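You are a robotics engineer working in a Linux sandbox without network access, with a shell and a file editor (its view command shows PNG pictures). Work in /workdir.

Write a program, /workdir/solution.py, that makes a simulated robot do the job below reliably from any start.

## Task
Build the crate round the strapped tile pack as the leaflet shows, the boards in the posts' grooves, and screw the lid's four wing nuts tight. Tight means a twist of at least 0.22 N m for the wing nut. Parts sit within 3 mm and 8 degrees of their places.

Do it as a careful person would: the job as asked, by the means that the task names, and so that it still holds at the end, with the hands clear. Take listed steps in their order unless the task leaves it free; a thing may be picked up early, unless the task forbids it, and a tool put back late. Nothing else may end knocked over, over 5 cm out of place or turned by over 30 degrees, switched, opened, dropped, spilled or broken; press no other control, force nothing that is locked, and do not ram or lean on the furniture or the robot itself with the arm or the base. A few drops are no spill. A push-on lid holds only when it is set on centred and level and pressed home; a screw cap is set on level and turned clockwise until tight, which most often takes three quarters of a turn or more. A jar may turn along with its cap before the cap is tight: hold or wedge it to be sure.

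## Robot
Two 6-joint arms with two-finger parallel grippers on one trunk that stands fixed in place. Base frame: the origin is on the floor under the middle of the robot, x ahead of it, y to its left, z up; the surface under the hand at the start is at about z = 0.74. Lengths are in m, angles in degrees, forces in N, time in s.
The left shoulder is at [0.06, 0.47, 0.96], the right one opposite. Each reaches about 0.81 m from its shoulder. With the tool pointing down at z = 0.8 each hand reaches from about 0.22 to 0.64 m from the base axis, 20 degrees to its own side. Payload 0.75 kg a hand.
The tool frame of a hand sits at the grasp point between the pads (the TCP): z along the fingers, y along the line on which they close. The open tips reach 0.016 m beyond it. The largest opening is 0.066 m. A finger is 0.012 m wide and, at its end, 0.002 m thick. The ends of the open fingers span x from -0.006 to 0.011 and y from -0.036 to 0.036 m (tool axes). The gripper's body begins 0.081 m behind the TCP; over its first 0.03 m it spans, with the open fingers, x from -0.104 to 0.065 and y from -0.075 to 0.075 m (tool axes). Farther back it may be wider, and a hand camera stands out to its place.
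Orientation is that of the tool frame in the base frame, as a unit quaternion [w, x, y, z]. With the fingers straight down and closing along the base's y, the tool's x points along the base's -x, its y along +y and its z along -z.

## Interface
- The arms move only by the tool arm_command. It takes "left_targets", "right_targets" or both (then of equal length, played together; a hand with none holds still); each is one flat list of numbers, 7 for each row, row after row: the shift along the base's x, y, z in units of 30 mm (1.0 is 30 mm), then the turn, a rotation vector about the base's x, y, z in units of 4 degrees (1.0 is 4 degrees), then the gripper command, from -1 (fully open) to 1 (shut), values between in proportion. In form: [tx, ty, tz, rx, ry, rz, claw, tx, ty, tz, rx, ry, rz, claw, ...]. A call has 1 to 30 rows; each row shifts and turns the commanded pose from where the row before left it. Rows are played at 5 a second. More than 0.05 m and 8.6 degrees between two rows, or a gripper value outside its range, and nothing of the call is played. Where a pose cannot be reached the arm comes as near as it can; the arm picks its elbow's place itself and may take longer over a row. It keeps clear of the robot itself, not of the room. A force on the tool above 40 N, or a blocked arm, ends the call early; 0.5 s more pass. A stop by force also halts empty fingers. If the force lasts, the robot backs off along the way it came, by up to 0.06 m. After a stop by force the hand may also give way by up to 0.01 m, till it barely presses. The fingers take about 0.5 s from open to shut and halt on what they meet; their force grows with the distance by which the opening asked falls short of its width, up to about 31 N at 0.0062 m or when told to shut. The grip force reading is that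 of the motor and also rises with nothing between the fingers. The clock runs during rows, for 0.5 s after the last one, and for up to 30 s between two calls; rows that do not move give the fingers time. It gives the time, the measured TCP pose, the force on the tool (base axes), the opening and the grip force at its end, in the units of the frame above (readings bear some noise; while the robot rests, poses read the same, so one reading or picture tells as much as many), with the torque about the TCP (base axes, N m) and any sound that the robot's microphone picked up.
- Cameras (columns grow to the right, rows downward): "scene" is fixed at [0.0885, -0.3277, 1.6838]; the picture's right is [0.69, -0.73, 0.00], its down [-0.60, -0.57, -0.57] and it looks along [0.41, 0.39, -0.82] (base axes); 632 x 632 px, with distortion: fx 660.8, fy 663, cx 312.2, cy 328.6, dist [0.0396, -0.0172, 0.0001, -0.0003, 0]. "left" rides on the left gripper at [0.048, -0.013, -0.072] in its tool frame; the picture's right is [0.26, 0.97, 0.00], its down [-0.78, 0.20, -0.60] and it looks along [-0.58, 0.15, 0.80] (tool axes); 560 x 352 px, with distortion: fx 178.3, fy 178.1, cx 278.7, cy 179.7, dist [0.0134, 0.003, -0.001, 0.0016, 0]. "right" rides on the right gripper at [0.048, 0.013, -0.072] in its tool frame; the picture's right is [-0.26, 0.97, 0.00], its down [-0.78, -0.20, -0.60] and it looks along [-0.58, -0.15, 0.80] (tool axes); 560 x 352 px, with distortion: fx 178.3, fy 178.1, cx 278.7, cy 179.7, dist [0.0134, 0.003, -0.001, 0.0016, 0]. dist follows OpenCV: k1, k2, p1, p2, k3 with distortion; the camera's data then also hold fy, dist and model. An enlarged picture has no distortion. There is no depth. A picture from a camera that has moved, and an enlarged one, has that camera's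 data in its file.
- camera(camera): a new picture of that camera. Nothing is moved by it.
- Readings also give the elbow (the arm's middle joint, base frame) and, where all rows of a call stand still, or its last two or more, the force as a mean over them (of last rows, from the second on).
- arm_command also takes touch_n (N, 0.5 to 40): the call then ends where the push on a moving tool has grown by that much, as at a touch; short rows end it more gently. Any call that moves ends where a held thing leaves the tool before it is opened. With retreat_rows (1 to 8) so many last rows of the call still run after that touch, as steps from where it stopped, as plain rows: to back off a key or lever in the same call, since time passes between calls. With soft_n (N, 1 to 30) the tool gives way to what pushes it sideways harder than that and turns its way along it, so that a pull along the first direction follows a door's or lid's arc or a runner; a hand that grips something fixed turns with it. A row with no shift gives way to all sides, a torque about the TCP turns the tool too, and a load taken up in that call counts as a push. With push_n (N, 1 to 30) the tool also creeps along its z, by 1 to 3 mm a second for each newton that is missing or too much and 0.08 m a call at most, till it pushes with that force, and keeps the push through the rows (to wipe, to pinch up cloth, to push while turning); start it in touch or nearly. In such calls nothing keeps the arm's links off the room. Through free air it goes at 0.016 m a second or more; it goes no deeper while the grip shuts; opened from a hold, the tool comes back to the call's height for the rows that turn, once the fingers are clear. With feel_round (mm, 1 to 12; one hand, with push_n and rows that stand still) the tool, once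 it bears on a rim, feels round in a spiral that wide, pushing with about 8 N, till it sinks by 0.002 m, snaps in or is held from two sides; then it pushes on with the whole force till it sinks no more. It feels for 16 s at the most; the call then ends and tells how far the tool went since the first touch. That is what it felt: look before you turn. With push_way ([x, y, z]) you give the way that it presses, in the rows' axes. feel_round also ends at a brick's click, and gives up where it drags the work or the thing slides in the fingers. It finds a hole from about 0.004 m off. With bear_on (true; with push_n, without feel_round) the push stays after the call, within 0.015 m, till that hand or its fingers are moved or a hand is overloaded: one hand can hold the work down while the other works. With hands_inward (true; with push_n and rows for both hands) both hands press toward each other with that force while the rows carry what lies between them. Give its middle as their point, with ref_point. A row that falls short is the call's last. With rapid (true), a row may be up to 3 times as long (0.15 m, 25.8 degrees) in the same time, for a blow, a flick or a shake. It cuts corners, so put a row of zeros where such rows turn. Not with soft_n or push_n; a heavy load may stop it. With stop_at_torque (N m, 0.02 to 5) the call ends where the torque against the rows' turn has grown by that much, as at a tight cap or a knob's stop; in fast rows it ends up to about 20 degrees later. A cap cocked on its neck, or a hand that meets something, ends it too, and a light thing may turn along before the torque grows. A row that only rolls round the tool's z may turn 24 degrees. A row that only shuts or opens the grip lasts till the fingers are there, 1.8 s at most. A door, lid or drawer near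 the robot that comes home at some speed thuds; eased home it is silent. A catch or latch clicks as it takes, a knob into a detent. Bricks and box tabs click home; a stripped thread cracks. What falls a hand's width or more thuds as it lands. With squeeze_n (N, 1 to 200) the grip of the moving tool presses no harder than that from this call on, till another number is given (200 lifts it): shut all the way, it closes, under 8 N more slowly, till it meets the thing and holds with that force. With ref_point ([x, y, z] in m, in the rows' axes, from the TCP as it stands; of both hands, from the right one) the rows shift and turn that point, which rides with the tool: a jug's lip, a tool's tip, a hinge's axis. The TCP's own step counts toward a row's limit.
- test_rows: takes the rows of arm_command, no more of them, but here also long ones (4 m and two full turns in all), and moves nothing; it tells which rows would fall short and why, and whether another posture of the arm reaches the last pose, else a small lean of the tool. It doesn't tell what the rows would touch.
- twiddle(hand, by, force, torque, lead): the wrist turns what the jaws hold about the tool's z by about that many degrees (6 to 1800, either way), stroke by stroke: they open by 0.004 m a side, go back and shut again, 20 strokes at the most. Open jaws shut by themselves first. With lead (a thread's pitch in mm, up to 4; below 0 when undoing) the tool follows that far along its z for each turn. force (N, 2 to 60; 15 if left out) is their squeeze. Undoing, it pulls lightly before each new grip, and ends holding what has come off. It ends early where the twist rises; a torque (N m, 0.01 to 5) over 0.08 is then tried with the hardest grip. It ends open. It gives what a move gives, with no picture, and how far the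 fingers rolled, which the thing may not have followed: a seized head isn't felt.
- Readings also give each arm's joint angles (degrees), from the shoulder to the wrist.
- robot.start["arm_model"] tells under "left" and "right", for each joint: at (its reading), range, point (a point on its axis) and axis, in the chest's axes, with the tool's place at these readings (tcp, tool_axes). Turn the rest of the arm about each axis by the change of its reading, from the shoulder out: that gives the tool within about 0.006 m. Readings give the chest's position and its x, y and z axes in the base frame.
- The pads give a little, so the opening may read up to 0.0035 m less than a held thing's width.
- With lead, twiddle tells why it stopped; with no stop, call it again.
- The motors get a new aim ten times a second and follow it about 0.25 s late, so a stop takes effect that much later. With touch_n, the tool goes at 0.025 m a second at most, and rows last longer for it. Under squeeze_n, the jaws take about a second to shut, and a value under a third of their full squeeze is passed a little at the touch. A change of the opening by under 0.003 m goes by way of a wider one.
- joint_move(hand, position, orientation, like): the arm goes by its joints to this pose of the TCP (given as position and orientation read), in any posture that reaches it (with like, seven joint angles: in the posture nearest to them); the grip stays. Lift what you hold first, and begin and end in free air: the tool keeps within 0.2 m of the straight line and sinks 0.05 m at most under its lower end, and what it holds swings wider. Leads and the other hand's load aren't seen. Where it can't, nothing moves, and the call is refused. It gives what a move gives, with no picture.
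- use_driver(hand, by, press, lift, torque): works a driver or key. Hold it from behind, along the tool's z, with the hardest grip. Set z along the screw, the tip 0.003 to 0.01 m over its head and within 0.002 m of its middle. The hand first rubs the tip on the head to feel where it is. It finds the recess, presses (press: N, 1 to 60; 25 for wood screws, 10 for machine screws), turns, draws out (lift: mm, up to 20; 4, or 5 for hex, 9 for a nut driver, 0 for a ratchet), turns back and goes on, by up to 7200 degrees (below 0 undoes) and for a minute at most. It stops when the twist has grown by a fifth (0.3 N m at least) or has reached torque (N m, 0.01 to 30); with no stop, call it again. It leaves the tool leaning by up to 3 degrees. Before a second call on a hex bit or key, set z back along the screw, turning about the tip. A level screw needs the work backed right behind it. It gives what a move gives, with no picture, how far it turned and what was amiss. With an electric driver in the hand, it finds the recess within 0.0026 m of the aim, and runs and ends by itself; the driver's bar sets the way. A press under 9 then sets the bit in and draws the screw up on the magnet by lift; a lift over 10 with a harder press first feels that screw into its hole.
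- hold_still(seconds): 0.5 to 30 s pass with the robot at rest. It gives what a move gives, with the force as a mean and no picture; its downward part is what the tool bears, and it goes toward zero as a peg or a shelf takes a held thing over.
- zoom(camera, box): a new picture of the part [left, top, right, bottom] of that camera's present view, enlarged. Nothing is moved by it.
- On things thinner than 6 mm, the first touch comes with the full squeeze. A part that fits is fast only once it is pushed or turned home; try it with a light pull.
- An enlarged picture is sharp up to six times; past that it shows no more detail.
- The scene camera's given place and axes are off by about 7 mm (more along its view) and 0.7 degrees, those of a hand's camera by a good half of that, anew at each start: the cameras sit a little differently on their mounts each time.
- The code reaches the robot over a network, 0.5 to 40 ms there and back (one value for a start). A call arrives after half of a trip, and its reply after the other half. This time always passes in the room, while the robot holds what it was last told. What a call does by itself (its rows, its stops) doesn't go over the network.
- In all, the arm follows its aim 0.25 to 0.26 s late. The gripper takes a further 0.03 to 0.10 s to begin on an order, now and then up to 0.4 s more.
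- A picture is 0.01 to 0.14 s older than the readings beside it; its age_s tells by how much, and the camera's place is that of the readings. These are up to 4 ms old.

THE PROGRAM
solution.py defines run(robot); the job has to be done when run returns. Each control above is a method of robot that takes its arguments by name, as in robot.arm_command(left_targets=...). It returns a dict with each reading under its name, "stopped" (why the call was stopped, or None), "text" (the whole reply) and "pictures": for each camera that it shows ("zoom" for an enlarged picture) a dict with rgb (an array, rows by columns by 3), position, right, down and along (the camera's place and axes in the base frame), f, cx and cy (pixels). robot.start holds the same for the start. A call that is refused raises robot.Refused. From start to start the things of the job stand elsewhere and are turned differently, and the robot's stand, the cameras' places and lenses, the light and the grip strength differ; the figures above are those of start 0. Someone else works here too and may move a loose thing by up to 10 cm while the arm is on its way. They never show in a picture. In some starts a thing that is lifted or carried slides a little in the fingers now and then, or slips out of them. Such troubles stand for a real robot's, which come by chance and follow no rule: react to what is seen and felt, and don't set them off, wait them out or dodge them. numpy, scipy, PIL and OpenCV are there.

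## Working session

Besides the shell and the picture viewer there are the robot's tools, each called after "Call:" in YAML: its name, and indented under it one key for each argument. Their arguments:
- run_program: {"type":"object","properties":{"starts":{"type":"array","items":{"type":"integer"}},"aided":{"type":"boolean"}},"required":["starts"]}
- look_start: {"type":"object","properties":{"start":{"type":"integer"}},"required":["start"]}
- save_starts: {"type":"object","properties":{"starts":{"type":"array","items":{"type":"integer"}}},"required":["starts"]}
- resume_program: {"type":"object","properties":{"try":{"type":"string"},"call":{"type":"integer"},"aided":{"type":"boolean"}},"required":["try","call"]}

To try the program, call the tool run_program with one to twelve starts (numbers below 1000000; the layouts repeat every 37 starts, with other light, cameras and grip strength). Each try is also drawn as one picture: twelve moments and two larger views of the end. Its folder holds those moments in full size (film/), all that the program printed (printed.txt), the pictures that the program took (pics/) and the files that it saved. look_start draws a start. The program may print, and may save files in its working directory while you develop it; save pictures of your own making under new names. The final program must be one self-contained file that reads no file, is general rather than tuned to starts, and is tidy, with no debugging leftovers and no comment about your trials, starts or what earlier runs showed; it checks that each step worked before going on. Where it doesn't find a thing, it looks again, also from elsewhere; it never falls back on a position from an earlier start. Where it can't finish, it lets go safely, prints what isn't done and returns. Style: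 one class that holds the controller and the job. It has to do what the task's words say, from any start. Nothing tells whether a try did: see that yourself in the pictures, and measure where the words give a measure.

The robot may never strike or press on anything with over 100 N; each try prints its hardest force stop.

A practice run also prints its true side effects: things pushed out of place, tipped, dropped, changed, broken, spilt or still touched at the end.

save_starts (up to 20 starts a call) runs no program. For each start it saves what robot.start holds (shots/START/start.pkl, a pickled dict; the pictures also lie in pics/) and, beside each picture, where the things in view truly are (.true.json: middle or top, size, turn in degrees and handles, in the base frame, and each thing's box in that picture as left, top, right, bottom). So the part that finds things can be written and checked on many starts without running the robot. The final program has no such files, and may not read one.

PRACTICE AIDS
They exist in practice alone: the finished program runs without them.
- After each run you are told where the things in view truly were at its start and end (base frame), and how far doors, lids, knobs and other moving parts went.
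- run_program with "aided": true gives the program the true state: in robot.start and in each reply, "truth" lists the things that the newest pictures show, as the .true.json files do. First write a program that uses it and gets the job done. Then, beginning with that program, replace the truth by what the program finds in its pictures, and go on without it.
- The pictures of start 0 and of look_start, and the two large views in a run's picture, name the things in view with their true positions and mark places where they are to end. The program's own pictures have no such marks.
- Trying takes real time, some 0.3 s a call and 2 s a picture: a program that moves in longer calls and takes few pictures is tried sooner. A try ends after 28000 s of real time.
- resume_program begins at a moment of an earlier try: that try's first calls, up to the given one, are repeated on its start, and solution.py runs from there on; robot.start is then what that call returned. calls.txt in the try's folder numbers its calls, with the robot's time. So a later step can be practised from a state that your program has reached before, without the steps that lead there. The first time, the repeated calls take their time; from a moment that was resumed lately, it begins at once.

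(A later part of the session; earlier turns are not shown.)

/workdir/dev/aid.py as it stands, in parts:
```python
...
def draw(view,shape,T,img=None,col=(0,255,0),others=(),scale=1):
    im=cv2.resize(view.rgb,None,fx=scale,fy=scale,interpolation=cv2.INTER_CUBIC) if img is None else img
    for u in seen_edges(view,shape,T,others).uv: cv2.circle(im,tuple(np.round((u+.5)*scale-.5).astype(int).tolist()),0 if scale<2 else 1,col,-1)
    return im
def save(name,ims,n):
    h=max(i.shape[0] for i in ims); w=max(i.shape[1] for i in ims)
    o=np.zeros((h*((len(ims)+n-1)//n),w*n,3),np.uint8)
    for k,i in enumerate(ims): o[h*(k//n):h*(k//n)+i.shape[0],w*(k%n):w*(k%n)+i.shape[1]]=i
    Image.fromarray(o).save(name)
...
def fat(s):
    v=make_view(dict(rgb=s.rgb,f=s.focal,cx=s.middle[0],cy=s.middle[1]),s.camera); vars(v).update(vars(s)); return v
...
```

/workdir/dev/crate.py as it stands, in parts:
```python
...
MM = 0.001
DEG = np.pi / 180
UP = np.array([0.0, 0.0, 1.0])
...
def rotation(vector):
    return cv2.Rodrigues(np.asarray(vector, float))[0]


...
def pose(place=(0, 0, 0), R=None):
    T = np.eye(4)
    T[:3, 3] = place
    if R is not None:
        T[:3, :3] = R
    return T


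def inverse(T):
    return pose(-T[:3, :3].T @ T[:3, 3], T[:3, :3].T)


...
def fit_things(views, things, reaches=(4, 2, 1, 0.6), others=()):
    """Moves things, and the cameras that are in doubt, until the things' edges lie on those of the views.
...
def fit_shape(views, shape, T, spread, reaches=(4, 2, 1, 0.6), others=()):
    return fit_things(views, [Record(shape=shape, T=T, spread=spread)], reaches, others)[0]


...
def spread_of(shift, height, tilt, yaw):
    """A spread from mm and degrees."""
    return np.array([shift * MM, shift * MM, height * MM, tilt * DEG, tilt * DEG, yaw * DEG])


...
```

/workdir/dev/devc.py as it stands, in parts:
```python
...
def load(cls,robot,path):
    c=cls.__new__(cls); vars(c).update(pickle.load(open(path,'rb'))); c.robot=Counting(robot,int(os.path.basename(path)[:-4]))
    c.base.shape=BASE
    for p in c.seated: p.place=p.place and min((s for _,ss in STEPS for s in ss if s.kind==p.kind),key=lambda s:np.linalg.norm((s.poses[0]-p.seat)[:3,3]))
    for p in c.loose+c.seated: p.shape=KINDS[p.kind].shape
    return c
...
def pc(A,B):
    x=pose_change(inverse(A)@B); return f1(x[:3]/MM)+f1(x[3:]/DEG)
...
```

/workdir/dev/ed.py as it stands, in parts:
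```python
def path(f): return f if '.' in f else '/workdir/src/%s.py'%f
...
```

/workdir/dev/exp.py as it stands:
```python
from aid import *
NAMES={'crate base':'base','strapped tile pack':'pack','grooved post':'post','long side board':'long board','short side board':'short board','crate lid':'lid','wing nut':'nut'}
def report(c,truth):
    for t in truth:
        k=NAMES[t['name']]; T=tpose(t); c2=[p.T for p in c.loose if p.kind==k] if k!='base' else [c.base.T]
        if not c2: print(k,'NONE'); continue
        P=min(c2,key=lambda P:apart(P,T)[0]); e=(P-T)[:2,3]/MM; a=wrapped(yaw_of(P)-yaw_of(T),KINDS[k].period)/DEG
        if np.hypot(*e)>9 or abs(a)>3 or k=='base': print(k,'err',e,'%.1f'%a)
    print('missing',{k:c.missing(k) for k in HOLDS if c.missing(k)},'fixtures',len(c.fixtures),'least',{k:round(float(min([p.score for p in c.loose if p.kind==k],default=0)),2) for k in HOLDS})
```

View /tmp/a.jpg

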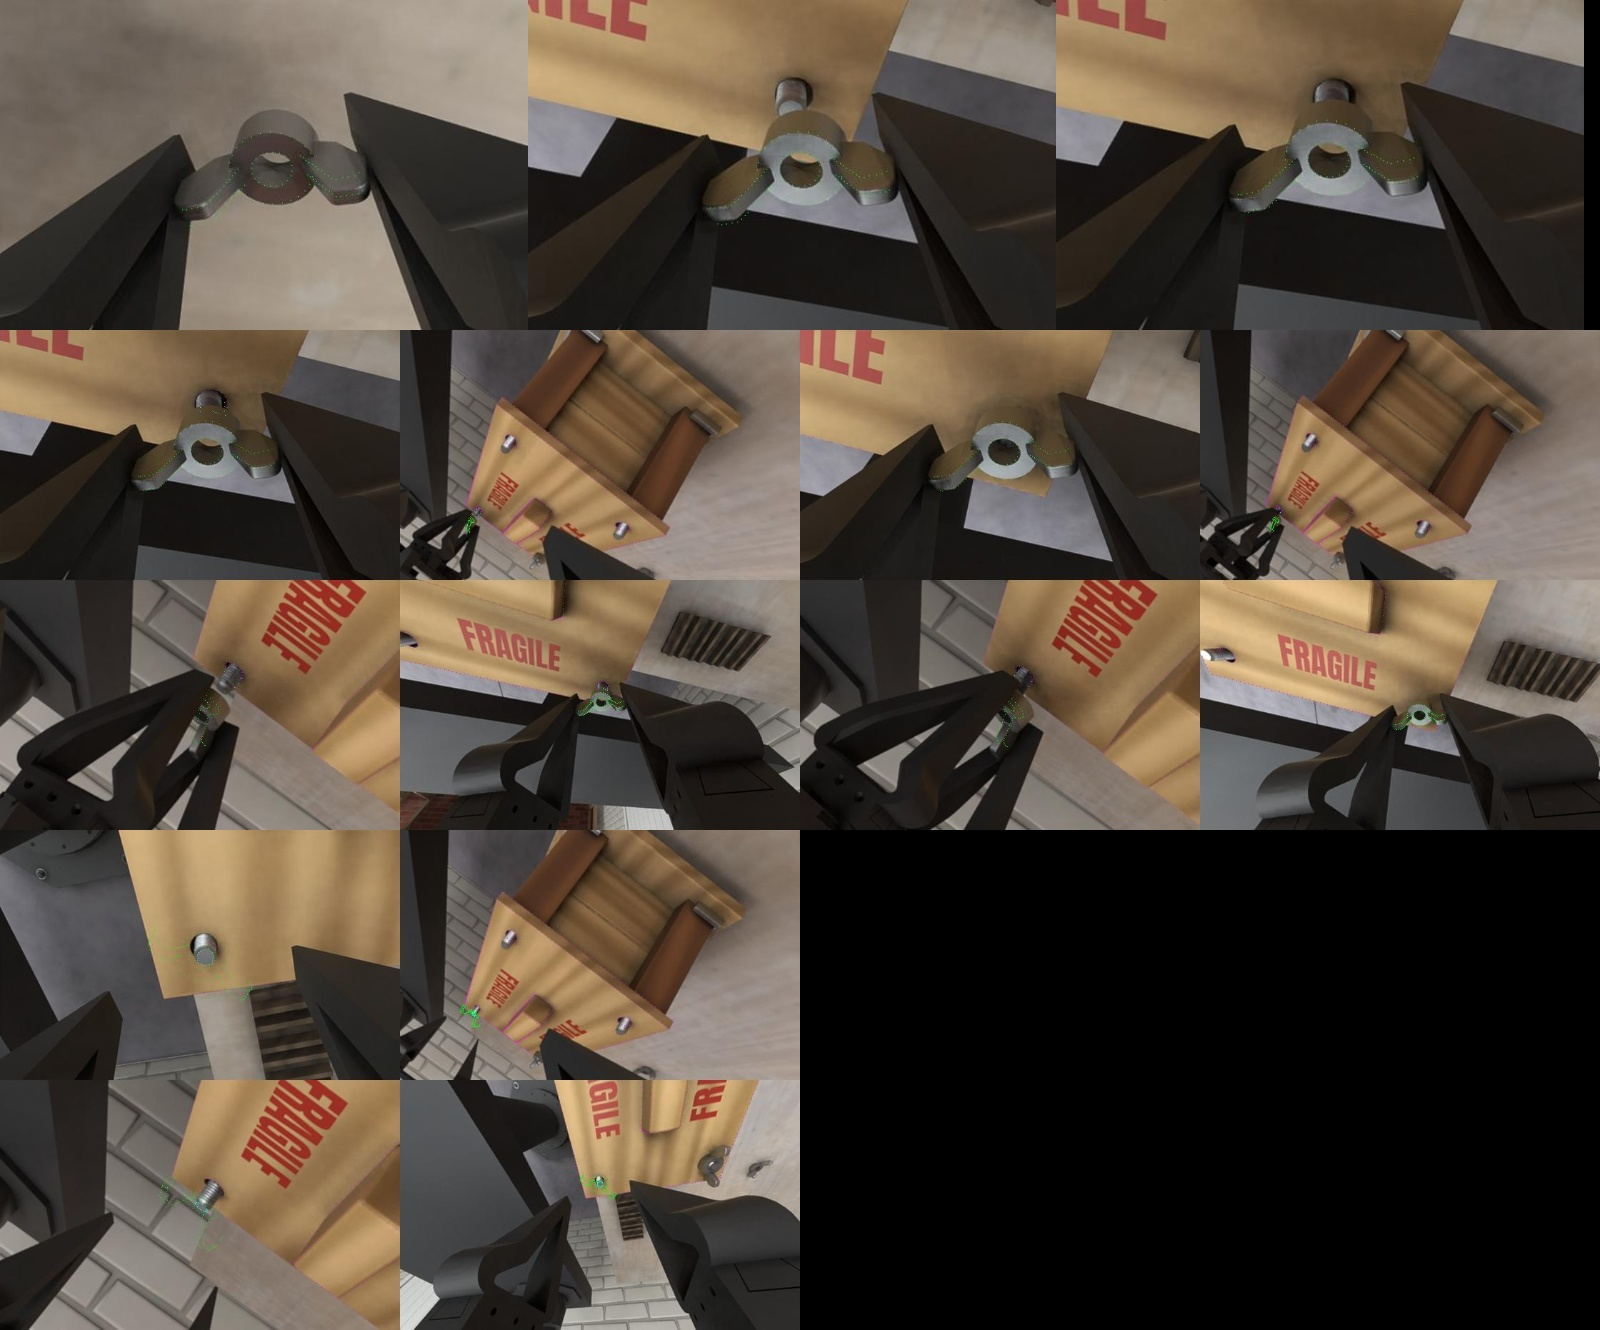

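```bash
cd /workdir/runs/057_start252; cat > /tmp/v.py <<'E'
import sys; sys.path.insert(0,'/workdir/dev')
from devc import *
class U(pickle.Unpickler):
    def find_class(s,m,n): return Record if n=='Record' else super().find_class(m,n)
ims=[]
for n in sys.argv[1:]:
    d=U(open('ms/%s.pkl'%n,'rb')).load()
    for k in (0,2):
        v=fat(d['views'][k]); ims.append(v.rgb)
cv2.imwrite('/tmp/a.jpg',np.vstack([np.hstack([cv2.resize(i,(800,503)) for i in ims[k:k+2]]) for k in range(0,len(ims),2)])[:,:,::-1])
E
python3 /tmp/v.py 1063 1086 1091; cat /workdir/dev/aid.py | head -30
```

```text
import pickle,time,numpy as np,cv2
from crate import *
from PIL import Image
np.set_printoptions(precision=2,suppress=True,linewidth=200)
def tpose(t): return pose([*t['centre'][:2],t['foot_top_z'][0]],turn_z(t['yaw']*DEG))
def draw(view,shape,T,img=None,col=(0,255,0),others=(),scale=1):
    im=cv2.resize(view.rgb,None,fx=scale,fy=scale,interpolation=cv2.INTER_CUBIC) if img is None else img
    for u in seen_edges(view,shape,T,others).uv: cv2.circle(im,tuple(np.round((u+.5)*scale-.5).astype(int).tolist()),0 if scale<2 else 1,col,-1)
    return im
def save(name,ims,n):
    h=max(i.shape[0] for i in ims); w=max(i.shape[1] for i in ims)
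    o=np.zeros((h*((len(ims)+n-1)//n),w*n,3),np.uint8)
    for k,i in enumerate(ims): o[h*(k//n):h*(k//n)+i.shape[0],w*(k%n):w*(k%n)+i.shape[1]]=i
    Image.fromarray(o).save(name)
def label(im,t):
    cv2.putText(im,t,(4,16),0,0.5,(0,0,0),3); cv2.putText(im,t,(4,16),0,0.5,(255,255,0),1); return im
def slim(v): return Record(**{k:x for k,x in vars(v).items() if k not in('lab','gx','gy')})
def fat(s):
    v=make_view(dict(rgb=s.rgb,f=s.focal,cx=s.middle[0],cy=s.middle[1]),s.camera); vars(v).update(vars(s)); return v
def rect(view,T,u0,u1,v0,v1,s=4,grid=10,ax=(0,1),at=0):
    """plane of frame T spanned by axes ax, third coordinate = at (mm)"""
    U,V=np.meshgrid(np.arange(u0,u1,1/s),np.arange(v1,v0,-1/s)); P=np.full(U.shape+(3,),float(at)); P[...,ax[0]]=U; P[...,ax[1]]=V
    uv=pixels(view,apply(inverse(view.camera)@T,P*MM)).astype(np.float32)
    im=cv2.remap(view.rgb,uv,None,cv2.INTER_CUBIC)
    if grid:
        for u in range(int(np.ceil(u0/grid))*grid,int(u1),grid):
            for v in range(int(np.ceil(v0/grid))*grid,int(v1),grid):
                cv2.circle(im,(int((u-u0)*s),int((v1-v)*s)),2 if u==0 or v==0 else 1,(0,255,0) if u%50 and v%50 else (0,255,255),-1)
            if u%(2*grid)==0: cv2.putText(im,str(u),(int((u-u0)*s)-8,12),0,0.35,(255,255,0))
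        for v in range(int(np.ceil(v0/grid))*grid,int(v1),grid):
```

View /tmp/a.jpg

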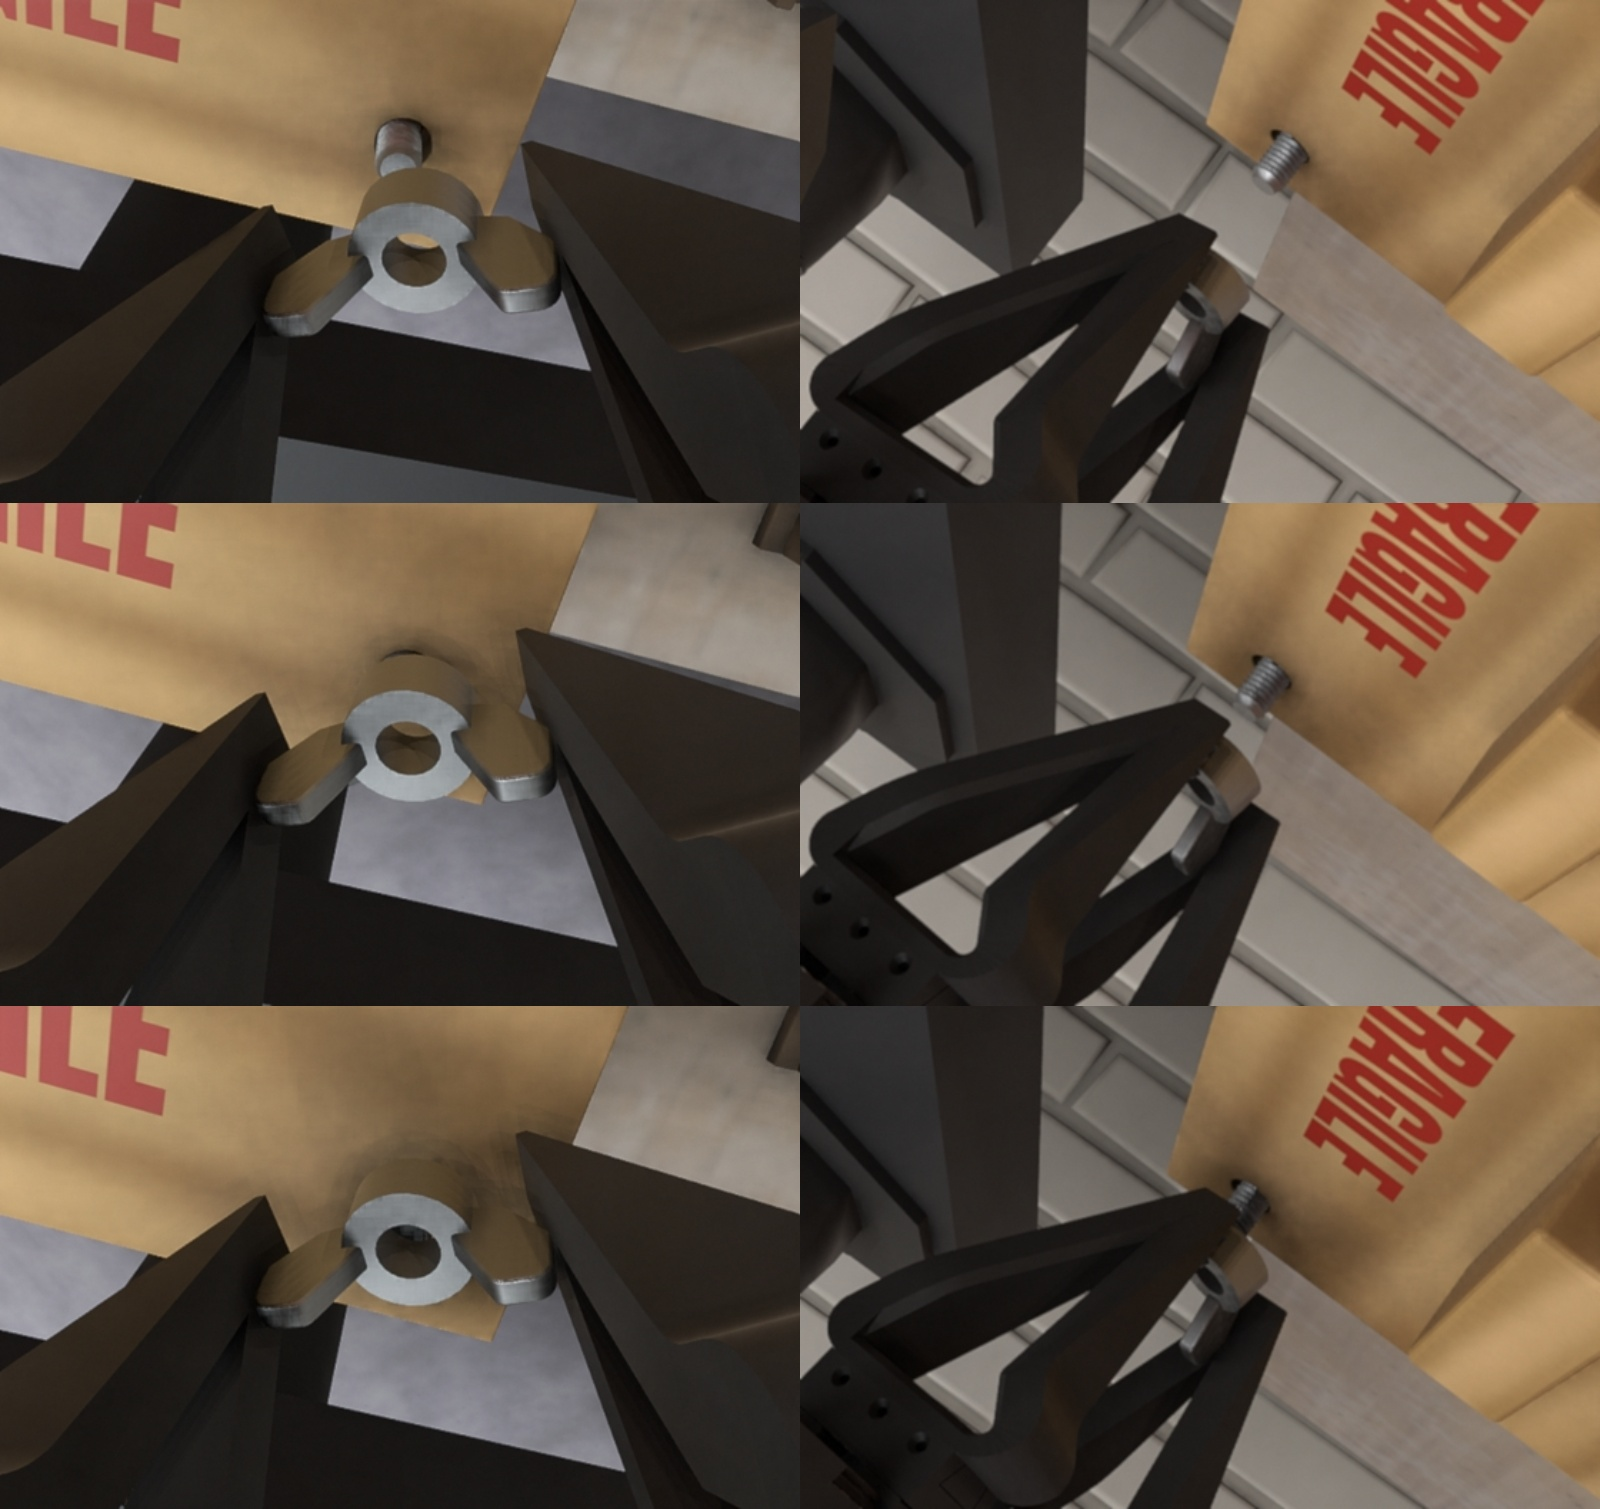

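```bash
cd /workdir/runs; cat > /tmp/s.py <<'E'
import re,glob,numpy as np
for f in sorted(glob.glob('/workdir/runs/05[37]_start*/log.txt')):
    L=open(f).read().split('\n'); on=False; out=[]
    for l in L:
        if 'PLAN' in l or 'RELAY' in l: on=' nut ' in l
        if on and ' grip ' in l:
            v=np.array(re.findall(r'-?\d+\.?\d*',l.split(' grip ')[1].replace('-',' -')),float)
            if np.linalg.norm(v[:3])>2.5 or abs(v[3])>4: out.append('%s:[%.0f %.0f|%.0f]%.2f'%(l.split()[0],v[1],v[2],v[3],v[6]))
        if on and 'TROUBLE' in l: out.append('!'+l.split('the nut')[-1][:9])
    print(f.split('/')[3],' '.join(out))
E
python3 /tmp/s.py; grep -n "def best_fit" -B1 -A12 /workdir/src/c_vision.py; grep -n "def fit_together" -A62 /workdir/src/c_vision.py
```

```text
053_start187 ! is not w 1319:[0 2|0]0.40
053_start188 
053_start189 1368:[-0 -10|0]0.43 1372:[-0 -9|0]0.44
053_start190 1717:[-0 4|0]0.54
053_start191 !1437 2076
053_start193 
053_start195 ! is not w 993:[-0 -4|1]0.45 1122:[0 -7|-0]0.80 1125:[0 -2|0]0.88 1144:[-0 4|1]0.43
053_start213 
053_start216 
053_start218 1163:[3 1|12]0.58 ! has slid
053_start219 1210:[2 1|8]0.54
053_start220 1308:[0 -6|-0]0.24 1311:[0 -9|-0]0.53
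057_start223 !1236 1784
057_start229 
057_start231 
057_start233 1185:[-1 2|-6]0.54 1362:[-2 1|-11]0.56 ! has slid 1431:[3 2|13]0.59 ! has slid 1515:[-2 1|-10]0.57
057_start234 1102:[-0 -9|-1]0.52 ! has slid 1262:[-0 -22|-0]0.36 1265:[-0 -4|0]0.64
057_start236 868:[-1 2|-2]0.54 1344:[-0 1|-0]0.33
057_start237 
057_start239 1029:[-0 -4|0]0.45 ! has slip
057_start247 1432:[3 1|13]0.55 ! has slid
057_start248 1235:[-3 1|-12]0.54
057_start251 ! is not w 1051:[2 0|10]0.59 1329:[-0 -8|0]0.26
057_start252 1060:[3 -0|3]0.33 1071:[5 -5|9]0.34 ! does not ! does not ! is not o !1437 2067 !1617 2264
147-
148:def best_fit(views, shape, starts, spread, reaches, others=(), good=0.58):
149-    """The best of the fits from several poses; that from the first is taken if it is good or nearly the best."""
150-    first = fit_shape(views, shape, starts[0], spread, reaches, others)
151-    if first.score > good:
152-        return first
153-    rest = max((fit_shape(views, shape, T, spread, reaches, others) for T in starts[1:]), key=lambda fit: fit.score, default=first)
154-    return rest if rest.score > first.score + 0.06 else first
155-
156-
157-def fit_together(views, things, others):
158-    """Fits things to close views. The second one is tried from other poses too, as its edges can be mistaken for each other."""
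159-    fits, part = fit_things(views, things, (4, 2, 1, 0.6, 0.4), others), things[1]
160-    first, middle = fits[1], pose(part.shape.centre)
157:def fit_together(views, things, others):
158-    """Fits things to close views. The second one is tried from other poses too, as its edges can be mistaken for each other."""
159-    fits, part = fit_things(views, things, (4, 2, 1, 0.6, 0.4), others), things[1]
160-    first, middle = fits[1], pose(part.shape.centre)
161-    steady = [Record(**{**vars(view), "doubt": None}) for view in first.views]
162-    changes = [(-7, 0), (7, 0), *itertools.product((-3.5, 0, 3.5), (-3, 0, 3))]
163-    starts = [part.T @ middle @ pose(UP * z * MM, turn_y(pitch * DEG)) @ inverse(middle) for z, pitch in changes]
164-    better = best_fit(steady, part.shape, [first.T, *starts], part.spread, (2, 0.8), [*others, fits[0], *fits[2:]], 0.5)
165-    starts = [better.T @ pose([x * MM, 0, 0]) for x in (0, -3.5, 3.5, -7, 7, -10.5, 10.5, -14, 14) if abs(x * MM) < part.shape.high[0] / 3]
166-    better = best_fit(steady, part.shape, starts, part.spread, (2, 0.8), [*others, fits[0], *fits[2:]], 0.5 if better.weakest > 0.2 else 1)
167-    distance, angle = apart(better.T @ middle, first.T @ middle)
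168-    if distance < MM and angle < DEG:
169-        return fits
170-    things = [Record(shape=thing.shape, T=fit.T, spread=thing.spread) for thing, fit in zip(things, [fits[0], better, *fits[2:]])]
171-    return max(fits, fit_things(first.views, things, (1.5, 1, 0.6, 0.4), others), key=lambda fits: fits[1].score)
172-
173-
174-def round_about(T, distance):
175-    """A pose, and eight more at that distance round it on the level."""
176-    return [T] + [pose(distance * turn_z(k * np.pi / 4)[0]) @ T for k in range(8)]
177-
178-
179-def spread_of(shift, height, tilt, yaw):
180-    """A spread from mm and degrees."""
181-    return np.array([shift * MM, shift * MM, height * MM, tilt * DEG, tilt * DEG, yaw * DEG])
182-
183-
184-def edge_layers(gx, gy, blur):
185-    """For eight directions, how much more edge there is near each pixel than round about."""
186-    layers, xx, xy, yy = [], (gx * gx).sum(2), (gx * gy).sum(2), (gy * gy).sum(2)
187-    for k in range(8):
188-        c, s = np.float32(np.cos(k * np.pi / 8)), np.float32(np.sin(k * np.pi / 8))
189-        across = np.clip(c * c * xx + 2 * c * s * xy + s * s * yy, 0, xx + yy)
190-        g = np.maximum(np.sqrt(across) - 1.5 * np.sqrt(xx + yy - across), 0)
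191-        edge = cv2.GaussianBlur(cv2.dilate(g * g / (g * g + 9), np.ones((3, 3))), (0, 0), blur)
192-        layers.append(edge - 0.7 * cv2.blur(edge, (31, 31)))
193-    return np.array(layers)
194-
195-
196-def layer_of(normals):
197-    return np.round(np.arctan2(normals[:, 1], normals[:, 0]) / (np.pi / 8)).astype(int) % 8
198-
199-
200-def slid_poses(view, shape, T, radius, others=(), count=3):
201-    """The poses, turned about the camera by up to radius pixels, at which the shape lies best on the picture."""
202-    seen = seen_edges(view, shape, T, others)
203-    if not len(seen.points):
204-        return []
205-    layers = np.pad(edge_layers(view.gx, view.gy, 2.0), ((0, 0), (radius, radius), (radius, radius)))
206-    votes = np.zeros((2 * radius + 1,) * 2, np.float32)
207-    for (u, v), k in zip(np.round(seen.uv).astype(int), layer_of(seen.normals)):
208-        votes += layers[k, v:v + 2 * radius + 1, u:u + 2 * radius + 1]
209-    rows, columns = np.nonzero(votes == cv2.dilate(votes, np.ones((9, 9))))
210-    start, poses = seen.uv.mean(0) - view.middle, []
211-    for i in np.argsort(-votes[rows, columns])[:count]:
212-        end = start + [columns[i] - radius, rows[i] - radius]
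213-        turn = np.cross(unit(np.r_[start, view.focal]), unit(np.r_[end, view.focal]))
214-        poses.append(view.camera @ pose(R=rotation(turn)) @ inverse(view.camera) @ T)
215-    return poses
216-
217-
218-# ---------------------------------------------------------------- searching pictures for parts
219-
```

```bash
cd /workdir/runs; cat > /tmp/s.py <<'E'
import re,glob,numpy as np
for f in sorted(glob.glob('/workdir/runs/05[237]_start*/log.txt')):
    L=open(f).read().split('\n'); on=False; out=[]
    for i,l in enumerate(L):
        if 'PLAN' in l or 'RELAY' in l: on='PLAN nut ' in l; first=True
        if on and ' shut ' in l: out.append('| %s'%l.split()[-1])
        if on and ' measure ' in l and first:
            p=l.split('|')[1]; v=np.array(re.findall(r'-?\d+\.?\d*',p.replace('-',' -')),float); out.append('z%+.0f %.2f'%(v[2],v[6])); first=False
        if on and ' align ' in l: last=l
        if on and ' stroke ' in l and last:
            v=np.array(re.findall(r'-?\d+\.?\d*',last.split('align')[1].replace('-',' -')),float); out.append('in%.1f'%v[2]); last=None
    print(f.split('/')[3][4:].replace('start',''),' '.join(out))
E
python3 /tmp/s.py | cut -c1-150
```

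```text
148 | 36.7 z-1 0.54 in-2.9 | 36.9 z-0 0.52 in-2.9 | 36.9 z-1 0.55 in-2.2 | 37. z-0 0.43 in-3.0
161 | 37.2 z-1 0.42 in-2.8 | 37. z-1 0.49 in-2.8 | 36.8 z-1 0.54 in-2.8 | 37. z-1 0.53 in-2.4
164 | 36.7 z-0 0.53 in-2.5 | 37. z-1 0.52 in-2.6 | 36.7 z-1 0.58 in-2.9 | 36.8 z-0 0.57 in-2.4
166 | 36.6 z-1 0.52 | 36.9 z-1 0.53 in-2.9 | 36.9 z-1 0.49 in-2.8 | 36.8 z-0 0.59 in-2.9 | 36.8 z-1 0.57 in-2.5
167 | 37.1 z-1 0.49 in-3.0 | 36.8 z+0 0.43 in-2.3 | 37.3 z-0 0.55 in-2.5 | 37. z-1 0.53 in-2.2
168 | 37. z-0 0.47 in-3.0 | 36.5 z-0 0.46 in-2.8 | 36.7 z-1 0.44 in-2.2 | 36.8 z-1 0.53 in-2.6
169 | 37. z-1 0.47 | 36.8 z+0 0.46 in-2.0 | 36.9 z-1 0.43 in-2.7 | 36.7 z-0 0.52 in-2.3 | 36.9 z-0 0.51 in-2.1
170 | 37. z-0 0.51 in-3.1 | 36.9 z-1 0.46 in-2.7 | 36.8 z-0 0.51 in-2.6 | 36.8 z-1 0.48 in-2.4
171 | 37.1 z-1 0.43 in-2.9 | 36.8 z-0 0.49 in-2.9 | 36.9 z-0 0.52 in-2.8 | 37. z-0 0.54 in-2.1
172 | 36.9 z-0 0.44 in-2.8 | 37. z-1 0.55 in-2.6 | 36.8 z-0 0.52 in-2.5 | 37.1 z-0 0.55 in-2.6
175 | 36.7 z-0 0.42 in-3.0 | 36.9 z-0 0.43 in-2.9 | 36.7 z-1 0.45 in-2.6 | 36.9 z-1 0.51 in-2.4
184 | 36.7 z-1 0.53 in-2.5 | 36.8 z-1 0.52 in-2.7 | 36.9 z-2 0.49 in-2.6 | 36.9 z-1 0.56 in-2.4
187 | 36.7 z-1 0.50 in-2.9 | 36.5 z-0 0.45 in-2.6 | 36.8 z-0 0.55 in-2.7 | 36.7 z-1 0.54 in-2.6
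188 
189 | 36.8 z-1 0.56 in-2.6 | 36.9 z-1 0.51 in-2.0 | 35.9 z+0 0.56 in-3.6 | 36.8 z-1 0.55 in-2.4
190 | 36.8 z-2 0.44 in-2.8 | 37.1 z-1 0.48 in-2.7 | 36.8 z+0 0.51 in-3.1 | 36.7 z+1 0.49 in-2.5
191 | 37. z-1 0.49 in-2.8 | 36.8 z-1 0.46 in-3.0 | 37. z-1 0.53 in-2.3 | 36.7 z-1 0.48 in-2.4
193 | 36.7 z-1 0.47 in-2.9 | 36.7 z-1 0.42 in-2.5 | 36.5 z-0 0.55 in-2.6 | 37.1 z-0 0.54 in-2.8
195 | 37. z-1 0.44 in-2.8 | 36.6 z+0 0.38 in-2.9 | 36.6 z-1 0.46 in-3.0 | 36.9 z-1 0.48 in-3.0
213 | 37. z-1 0.44 in-2.9 | 36.9 z+0 0.50 in-2.7 | 36.8 z-1 0.52 in-2.9 | 36.7 z-1 0.55 in-2.2
216 | 36.8 z-1 0.49 in-2.7 | 37. z-1 0.45 in-1.5 | 36.9 z-1 0.52 in-2.6 | 36.9 z-0 0.52 in-2.6
218 | 36.6 z-0 0.52 in-2.9 | 36.7 z-1 0.45 in-2.9 | 36.7 z-0 0.54 | 37. z-0 0.55 in-2.7 | 36.9 z-1 0.46 in-2.4
219 | 36.9 z-1 0.51 in-2.9 | 37. z-1 0.51 in-2.9 | 37.1 z-1 0.56 in-1.9 | 37. z-0 0.57 in-2.5
220 | 36.8 z-0 0.55 in-2.8 | 36.7 z-0 0.49 in-2.9 | 36.6 z+0 0.46 in-2.8 | 36.9 z-1 0.55 in-2.6
223 | 36.9 z-1 0.57 in-2.7 | 36.8 z-1 0.55 in-2.3 | 36.6 z-1 0.56 | 36.6 z-0 0.56 in-2.7 | 36.8 z-2 0.56 in-2.5
229 | 37. z-1 0.52 in-2.9 | 36.8 z-1 0.49 in-2.8 | 36.9 z-1 0.56 in-2.6 | 37. z-1 0.55 in-2.5
231 | 36.7 z-0 0.49 in-3.0 | 36.5 z-1 0.50 in-2.9 | 36.5 z-1 0.48 in-2.3 | 36.9 z-1 0.56 in-2.5
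233 | 37.1 z-0 0.54 in-2.8 | 36.9 z-0 0.45 in-2.8 | 36.7 z-1 0.55 in-2.4 | 37. z-1 0.56 | 37. z-1 0.58 | 36.8 z-1 0.56 in-2.3
234 | 37.1 z-1 0.49 in-2.7 | 36.8 z-0 0.56 in-2.6 | 36.8 z-0 0.55 | 36.7 z-0 0.58 in-2.6 | 37.1 z-1 0.53 in-2.6
236 | 35.4 z-0 0.43 in-3.2 | 36.9 z-0 0.55 in-2.6 | 37. z-1 0.51 in-3.0 | 36.6 z-1 0.56 in-2.3
237 | 37.2 z-1 0.50 in-2.7 | 36.8 z-1 0.52 in-2.9 | 37.1 z-1 0.50 in-2.7 | 36.9 z-2 0.53 in-2.7
239 | 36.7 z-0 0.47 in-2.9 | 36.9 z+0 0.50 in-3.0 | 37. | 37. z-1 0.56 in-2.6 | 36.9 z-0 0.54 in-2.7
247 | 37.1 z-1 0.49 in-3.0 | 36.8 z-0 0.39 in-2.4 | 37.2 z-0 0.55 in-2.8 | 36.7 z-1 0.56 | 36.8 z-1 0.57 in-2.5
248 | 36.8 z-0 0.46 in-2.8 | 36.8 z-1 0.54 in-2.6 | 36.7 z-1 0.47 in-2.6 | 36.7 z-1 0.52 in-2.5
251 | 37. z-1 0.54 in-2.5 | 36.8 z+0 0.50 in-3.0 | 37. z-1 0.49 in-2.3 | 37. z-0 0.48 in-1.7
252 | 37. z-0 0.48 in-2.9 | 35.3 z+5 0.31 in-3.2
```

```bash
cd /workdir/runs/057_start252; sed -n 1,146p /workdir/src/c_vision.py
```

```text
# ---------------------------------------------------------------- fitting shapes to pictures

def make_view(picture, camera, screens=(), doubt=None):
    """An undistorted picture with its gradients, the camera's pose and its doubt, and the things that hide parts of it."""
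    lab = cv2.cvtColor(picture["rgb"].astype(np.float32) / 255, cv2.COLOR_RGB2Lab)
    gx, gy = gradients(lab)
    return Record(rgb=picture["rgb"], lab=lab, gx=gx, gy=gy, camera=camera, doubt=doubt, screens=list(screens),
                  focal=picture["f"], middle=np.array([picture["cx"], picture["cy"]]), size=np.array(lab.shape[1::-1]))


def gradients(lab):
    smooth = cv2.GaussianBlur(lab, (0, 0), 0.6)
    return cv2.Sobel(smooth, -1, 1, 0, scale=1 / 8), cv2.Sobel(smooth, -1, 0, 1, scale=1 / 8)


def pixels(view, points):
    """Pixels of points that are given in the camera's axes."""
    return view.middle + view.focal * points[..., :2] / np.maximum(points[..., 2:], 1e-3)


def blocked(points, eye, solids, shrink):
    """Which sight lines from the eye to the points pass through one of the boxes."""
    ray = points - eye
    ray[np.abs(ray) < 1e-9] = 1e-9
    t0 = (solids[None, :, :3] + shrink - eye) / ray[:, None]
    t1 = (solids[None, :, 3:] - shrink - eye) / ray[:, None]
    near, far = np.minimum(t0, t1).max(2), np.maximum(t0, t1).min(2)
    return ((near < far) & (near < 1) & (near > 0)).any(1)


def outline(shape, eye):
    """Edge points and directions of a shape, with the flanks of its cylinders as seen from the eye."""
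    points, tangents = [shape.points], [shape.tangents]
    for x, y, z0, z1, radius in shape.rods:
        way = eye[:2] - [x, y]
        flank = np.arccos(min(radius / np.hypot(*way), 1))
        heights = np.arange(z1 - MM, z0, -2.5 * MM)
        for a in np.arctan2(way[1], way[0]) + np.array([-flank, flank]):
            points.append(np.c_[np.tile([x + radius * np.cos(a), y + radius * np.sin(a)], (len(heights), 1)), heights])
            tangents.append(np.tile(UP, (len(heights), 1)))
    return np.vstack(points), np.vstack(tangents)


def seen_edges(view, shape, T, others=()):
    """The edge points of a shape at T that the view shows: their places, pixels and normals in the picture."""
    M = inverse(view.camera) @ T
    eye = inverse(M)[:3, 3]
    points, tangents = outline(shape, eye)
    local = apply(M, points)
    uv = pixels(view, local)
    along = pixels(view, local + tangents @ M[:3, :3].T * 1e-4) - uv
    length = np.linalg.norm(along, axis=1) + 1e-12
    keep = (local[:, 2] > 0.01) & (uv > 2).all(1) & (uv < view.size - 3).all(1)
    keep &= length * local[:, 2] > 0.15e-4 * view.focal
    keep[keep] = ~blocked(points[keep], eye, shape.solids, 0.15 * MM)
    for other in itertools.chain(view.screens, others):
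        N = inverse(other.T) @ T
        start, end = apply(N, eye), apply(N, shape.centre)
        share = np.clip((other.shape.centre - start) @ (end - start) / ((end - start) @ (end - start)), 0, 1)
        if np.linalg.norm(start + share * (end - start) - other.shape.centre) < other.shape.radius + shape.radius:
            keep[keep] = ~blocked(apply(N, points[keep]), start, other.shape.solids, 0.0)
    normals = np.c_[-along[:, 1], along[:, 0]] / length[:, None]
    return Record(points=points[keep], local=local[keep], uv=uv[keep], normals=normals[keep], R=M[:3, :3])


def edge_peaks(view, seen, reach):
    """Offsets and strengths of the picture's edges along the normals of the seen points."""
    steps = np.arange(-reach - 1, reach + 2)
    grid = (seen.uv[:, None] + seen.normals[:, None] * steps[None, :, None]).astype(np.float32)
    gx, gy = (cv2.remap(g, grid, None, cv2.INTER_LINEAR) for g in (view.gx, view.gy))
    nx, ny = seen.normals[:, 0, None, None], seen.normals[:, 1, None, None]
    across, along = np.linalg.norm(gx * nx + gy * ny, axis=2), np.linalg.norm(gy * nx - gx * ny, axis=2)
    before, here, after = across[:, :-2], across[:, 1:-1], across[:, 2:]
    peak = (here >= before) & (here > after)
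    offsets = steps[1:-1] + np.where(peak, 0.5 * (before - after) / np.minimum(before - 2 * here + after, -1e-6), 0)
    strength = np.maximum(here - 1.5 * along[:, 1:-1], 0) * peak
    return offsets, strength ** 2 / (strength ** 2 + 4)


def edge_matches(view, thing, others, reach):
    """The edges within reach of a thing's outline, and how the outline moves with the thing and with the camera."""
    seen = seen_edges(view, thing.shape, thing.T, others)
    if not len(seen.points):
        return None
    n, local = seen.normals, seen.local
    slope = np.c_[n, -(n * local[:, :2]).sum(1) / local[:, 2]] * view.focal / local[:, 2:]
    own, scale = slope @ seen.R, view.focal / np.median(local[:, 2])
    width = int(np.clip(np.ceil(reach * scale), 2, 40))
    offset, strength = edge_peaks(view, seen, width)
    levers, facing = seen.points - thing.shape.centre, own[:, :2] ** 2 / (own ** 2).sum(1, keepdims=True)
    return Record(by_thing=np.c_[own, np.cross(levers, own)], offset=offset, strength=strength,
                  sides=np.c_[facing * (levers[:, :2] > 0), facing * (levers[:, :2] < 0)],
                  by_camera=-np.c_[slope, np.cross(local, slope)], width=width, blur=max(0.8, 0.25 * MM * scale))


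def fit_things(views, things, reaches=(4, 2, 1, 0.6), others=()):
    """Moves things, and the cameras that are in doubt, until the things' edges lie on those of the views.

    A thing's spread is how far it may lie from where it was: three shifts and three turns about its middle, in its own
    axes. Each fit has the pose, the count of its edge points in view, the share of them that were found (score), that
    share on its weakest side, and the information matrix.
    """
    fits = [Record(shape=thing.shape, T=thing.T) for thing in things]
    views = [Record(**vars(view)) for view in views]
    doubt = next((view.doubt for view in views if view.doubt is not None), np.ones(6))
    stiffness = 1 / np.concatenate([thing.spread for thing in things] + [doubt]) ** 2
    moved = np.zeros(len(stiffness))
    for reach in reaches:
        matches = []
        for view, (k, fit) in itertools.product(views, enumerate(fits)):
            match = edge_matches(view, fit, [*others, *fits[:k], *fits[k + 1:]], reach * MM)
            if match:
                match.thing, match.J = k, np.zeros((len(match.offset), len(moved)))
                match.J[:, 6 * k:6 * k + 6] = match.by_thing
                match.J[:, -6:] = match.by_camera * (view.doubt is not None)
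                matches.append(match)
        x = np.zeros(len(moved))
        for narrowing in np.geomspace(0.6, 0.15, 6):
            information, pull = np.diag(stiffness), -stiffness * moved
            for m in matches:
                sigma = max(0.5, m.width * narrowing)
                weight = m.strength * np.exp(-(m.offset - (m.J @ x)[:, None]) ** 2 / (2 * sigma ** 2))
                total = weight.sum(1)
                trust = total / (total + 0.3) / (4 * sigma ** 2)
                information += m.J.T @ (m.J * trust[:, None])
                pull += m.J.T @ (trust * (weight * m.offset).sum(1) / (total + 1e-9))
            x = np.linalg.solve(information, pull)
        moved += x
        for fit, step in zip(fits, x.reshape(-1, 6)):
            fit.T = fit.T @ pose(fit.shape.centre) @ small_pose(step) @ pose(-fit.shape.centre)
        for view in views:
            view.camera = view.camera @ small_pose(x[-6:] * (view.doubt is not None))
    for k, fit in enumerate(fits):
        own = [m for m in matches if m.thing == k]
        found = np.concatenate([[], *((m.strength * np.exp(-(m.offset - (m.J @ x)[:, None]) ** 2 / (2 * m.blur ** 2))).max(1) for m in own)])
        sides = np.vstack([np.zeros((0, 4)), *(m.sides for m in own)])
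        fit.count, fit.score, fit.weakest = len(found), found.sum() / max(len(found), 1), (found @ sides / (sides.sum(0) + 1)).min()
        fit.information, fit.views = information[6 * k:6 * k + 6, 6 * k:6 * k + 6], views
    return fits


def fit_shape(views, shape, T, spread, reaches=(4, 2, 1, 0.6), others=()):
    return fit_things(views, [Record(shape=shape, T=T, spread=spread)], reaches, others)[0]
```

```bash
cat > /tmp/v2.py <<'E'
import sys; sys.path.insert(0,'/workdir/dev')
from devc import *
class U(pickle.Unpickler):
    def find_class(s,m,n): return Record if n=='Record' else super().find_class(m,n)
ims=[]
for n in sys.argv[1:]:
    d=U(open(n,'rb')).load(); views=[fat(v) for v in d['views']]; th=d['things']; G=d['hold'].G
    nominal=d['tool']@inverse(G); res=[]
    fits=fit_things(views,th,(4,2,1,0.6,0.4),d['others']); steady=[Record(**{**vars(v),'doubt':None}) for v in fits[0].views]
    mid=pose(th[1].shape.centre)
    for z,roll,yaw,sw in itertools.product((-2,2,6),(-8,0,8),(-14,0,14),(-8,0,8)):
        T=nominal@mid@pose(UP*z*MM,rotation(np.array([sw,roll,yaw])*DEG))@inverse(mid)
        f=fit_shape(steady,th[1].shape,T,spread_of(2,2,4,6),(2,1,0.6),[*d['others'],fits[0],*fits[2:]]); res.append(f)
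    res.sort(key=lambda f:-f.score)
    print(n,'used',pc(nominal,fits[1].T),'%.2f'%fits[1].score,'| free',*['%s %.2f'%(pc(nominal,f.T),f.score) for f in res[:2]])
    ims+= [draw(steady[k],th[1].shape,res[0].T,others=d['others'],scale=1) for k in (0,2)]
save('/tmp/a.png',ims[:6],2)
E
cd /workdir/runs; grep -n "shut 35\." 057_start236/log.txt 053_start189/log.txt | cut -c1-80; ls 057_start236/ms | sort -n | head -30 | tr '\n' ' '; python3 /tmp/v2.py 057_start252/ms/1063.pkl 057_start252/ms/1091.pkl
```

```text
057_start236/log.txt:525:866 1180s shut 35.4
057_start236/log.txt:723:1181 1672s shut 35.6
053_start189/log.txt:720:1228 1746s shut 35.9
776.pkl 788.pkl 800.pkl 812.pkl 818.pkl 825.pkl 832.pkl 842.pkl 849.pkl 857.pkl 875.pkl 886.pkl 897.pkl 902.pkl 907.pkl 1012.pkl 1055.pkl 1062.pkl 1067.pkl 1173.pkl 1210.pkl 1221.pkl 1226.pkl 1231.pkl 1333.pkl 1373.pkl 1382.pkl 1387.pkl 1392.pkl 1492.pkl 057_start252/ms/1063.pkl used [-0.4  1.4  5.1][ 2.  0. -0.] 0.29 | free [-1.9  0.8  5.4][0.2 7.8 0.3] 0.49 [-2.   0.9  5.4][0.8 7.9 0.3] 0.49
057_start252/ms/1091.pkl used [0.  5.  0.8][ 8.6  0.  -0. ] 0.32 | free [-2.   1.3  5.2][1.6 8.1 0.4] 0.52 [-1.8  1.3  5.2][ 1.3  7.  -1.2] 0.52
```

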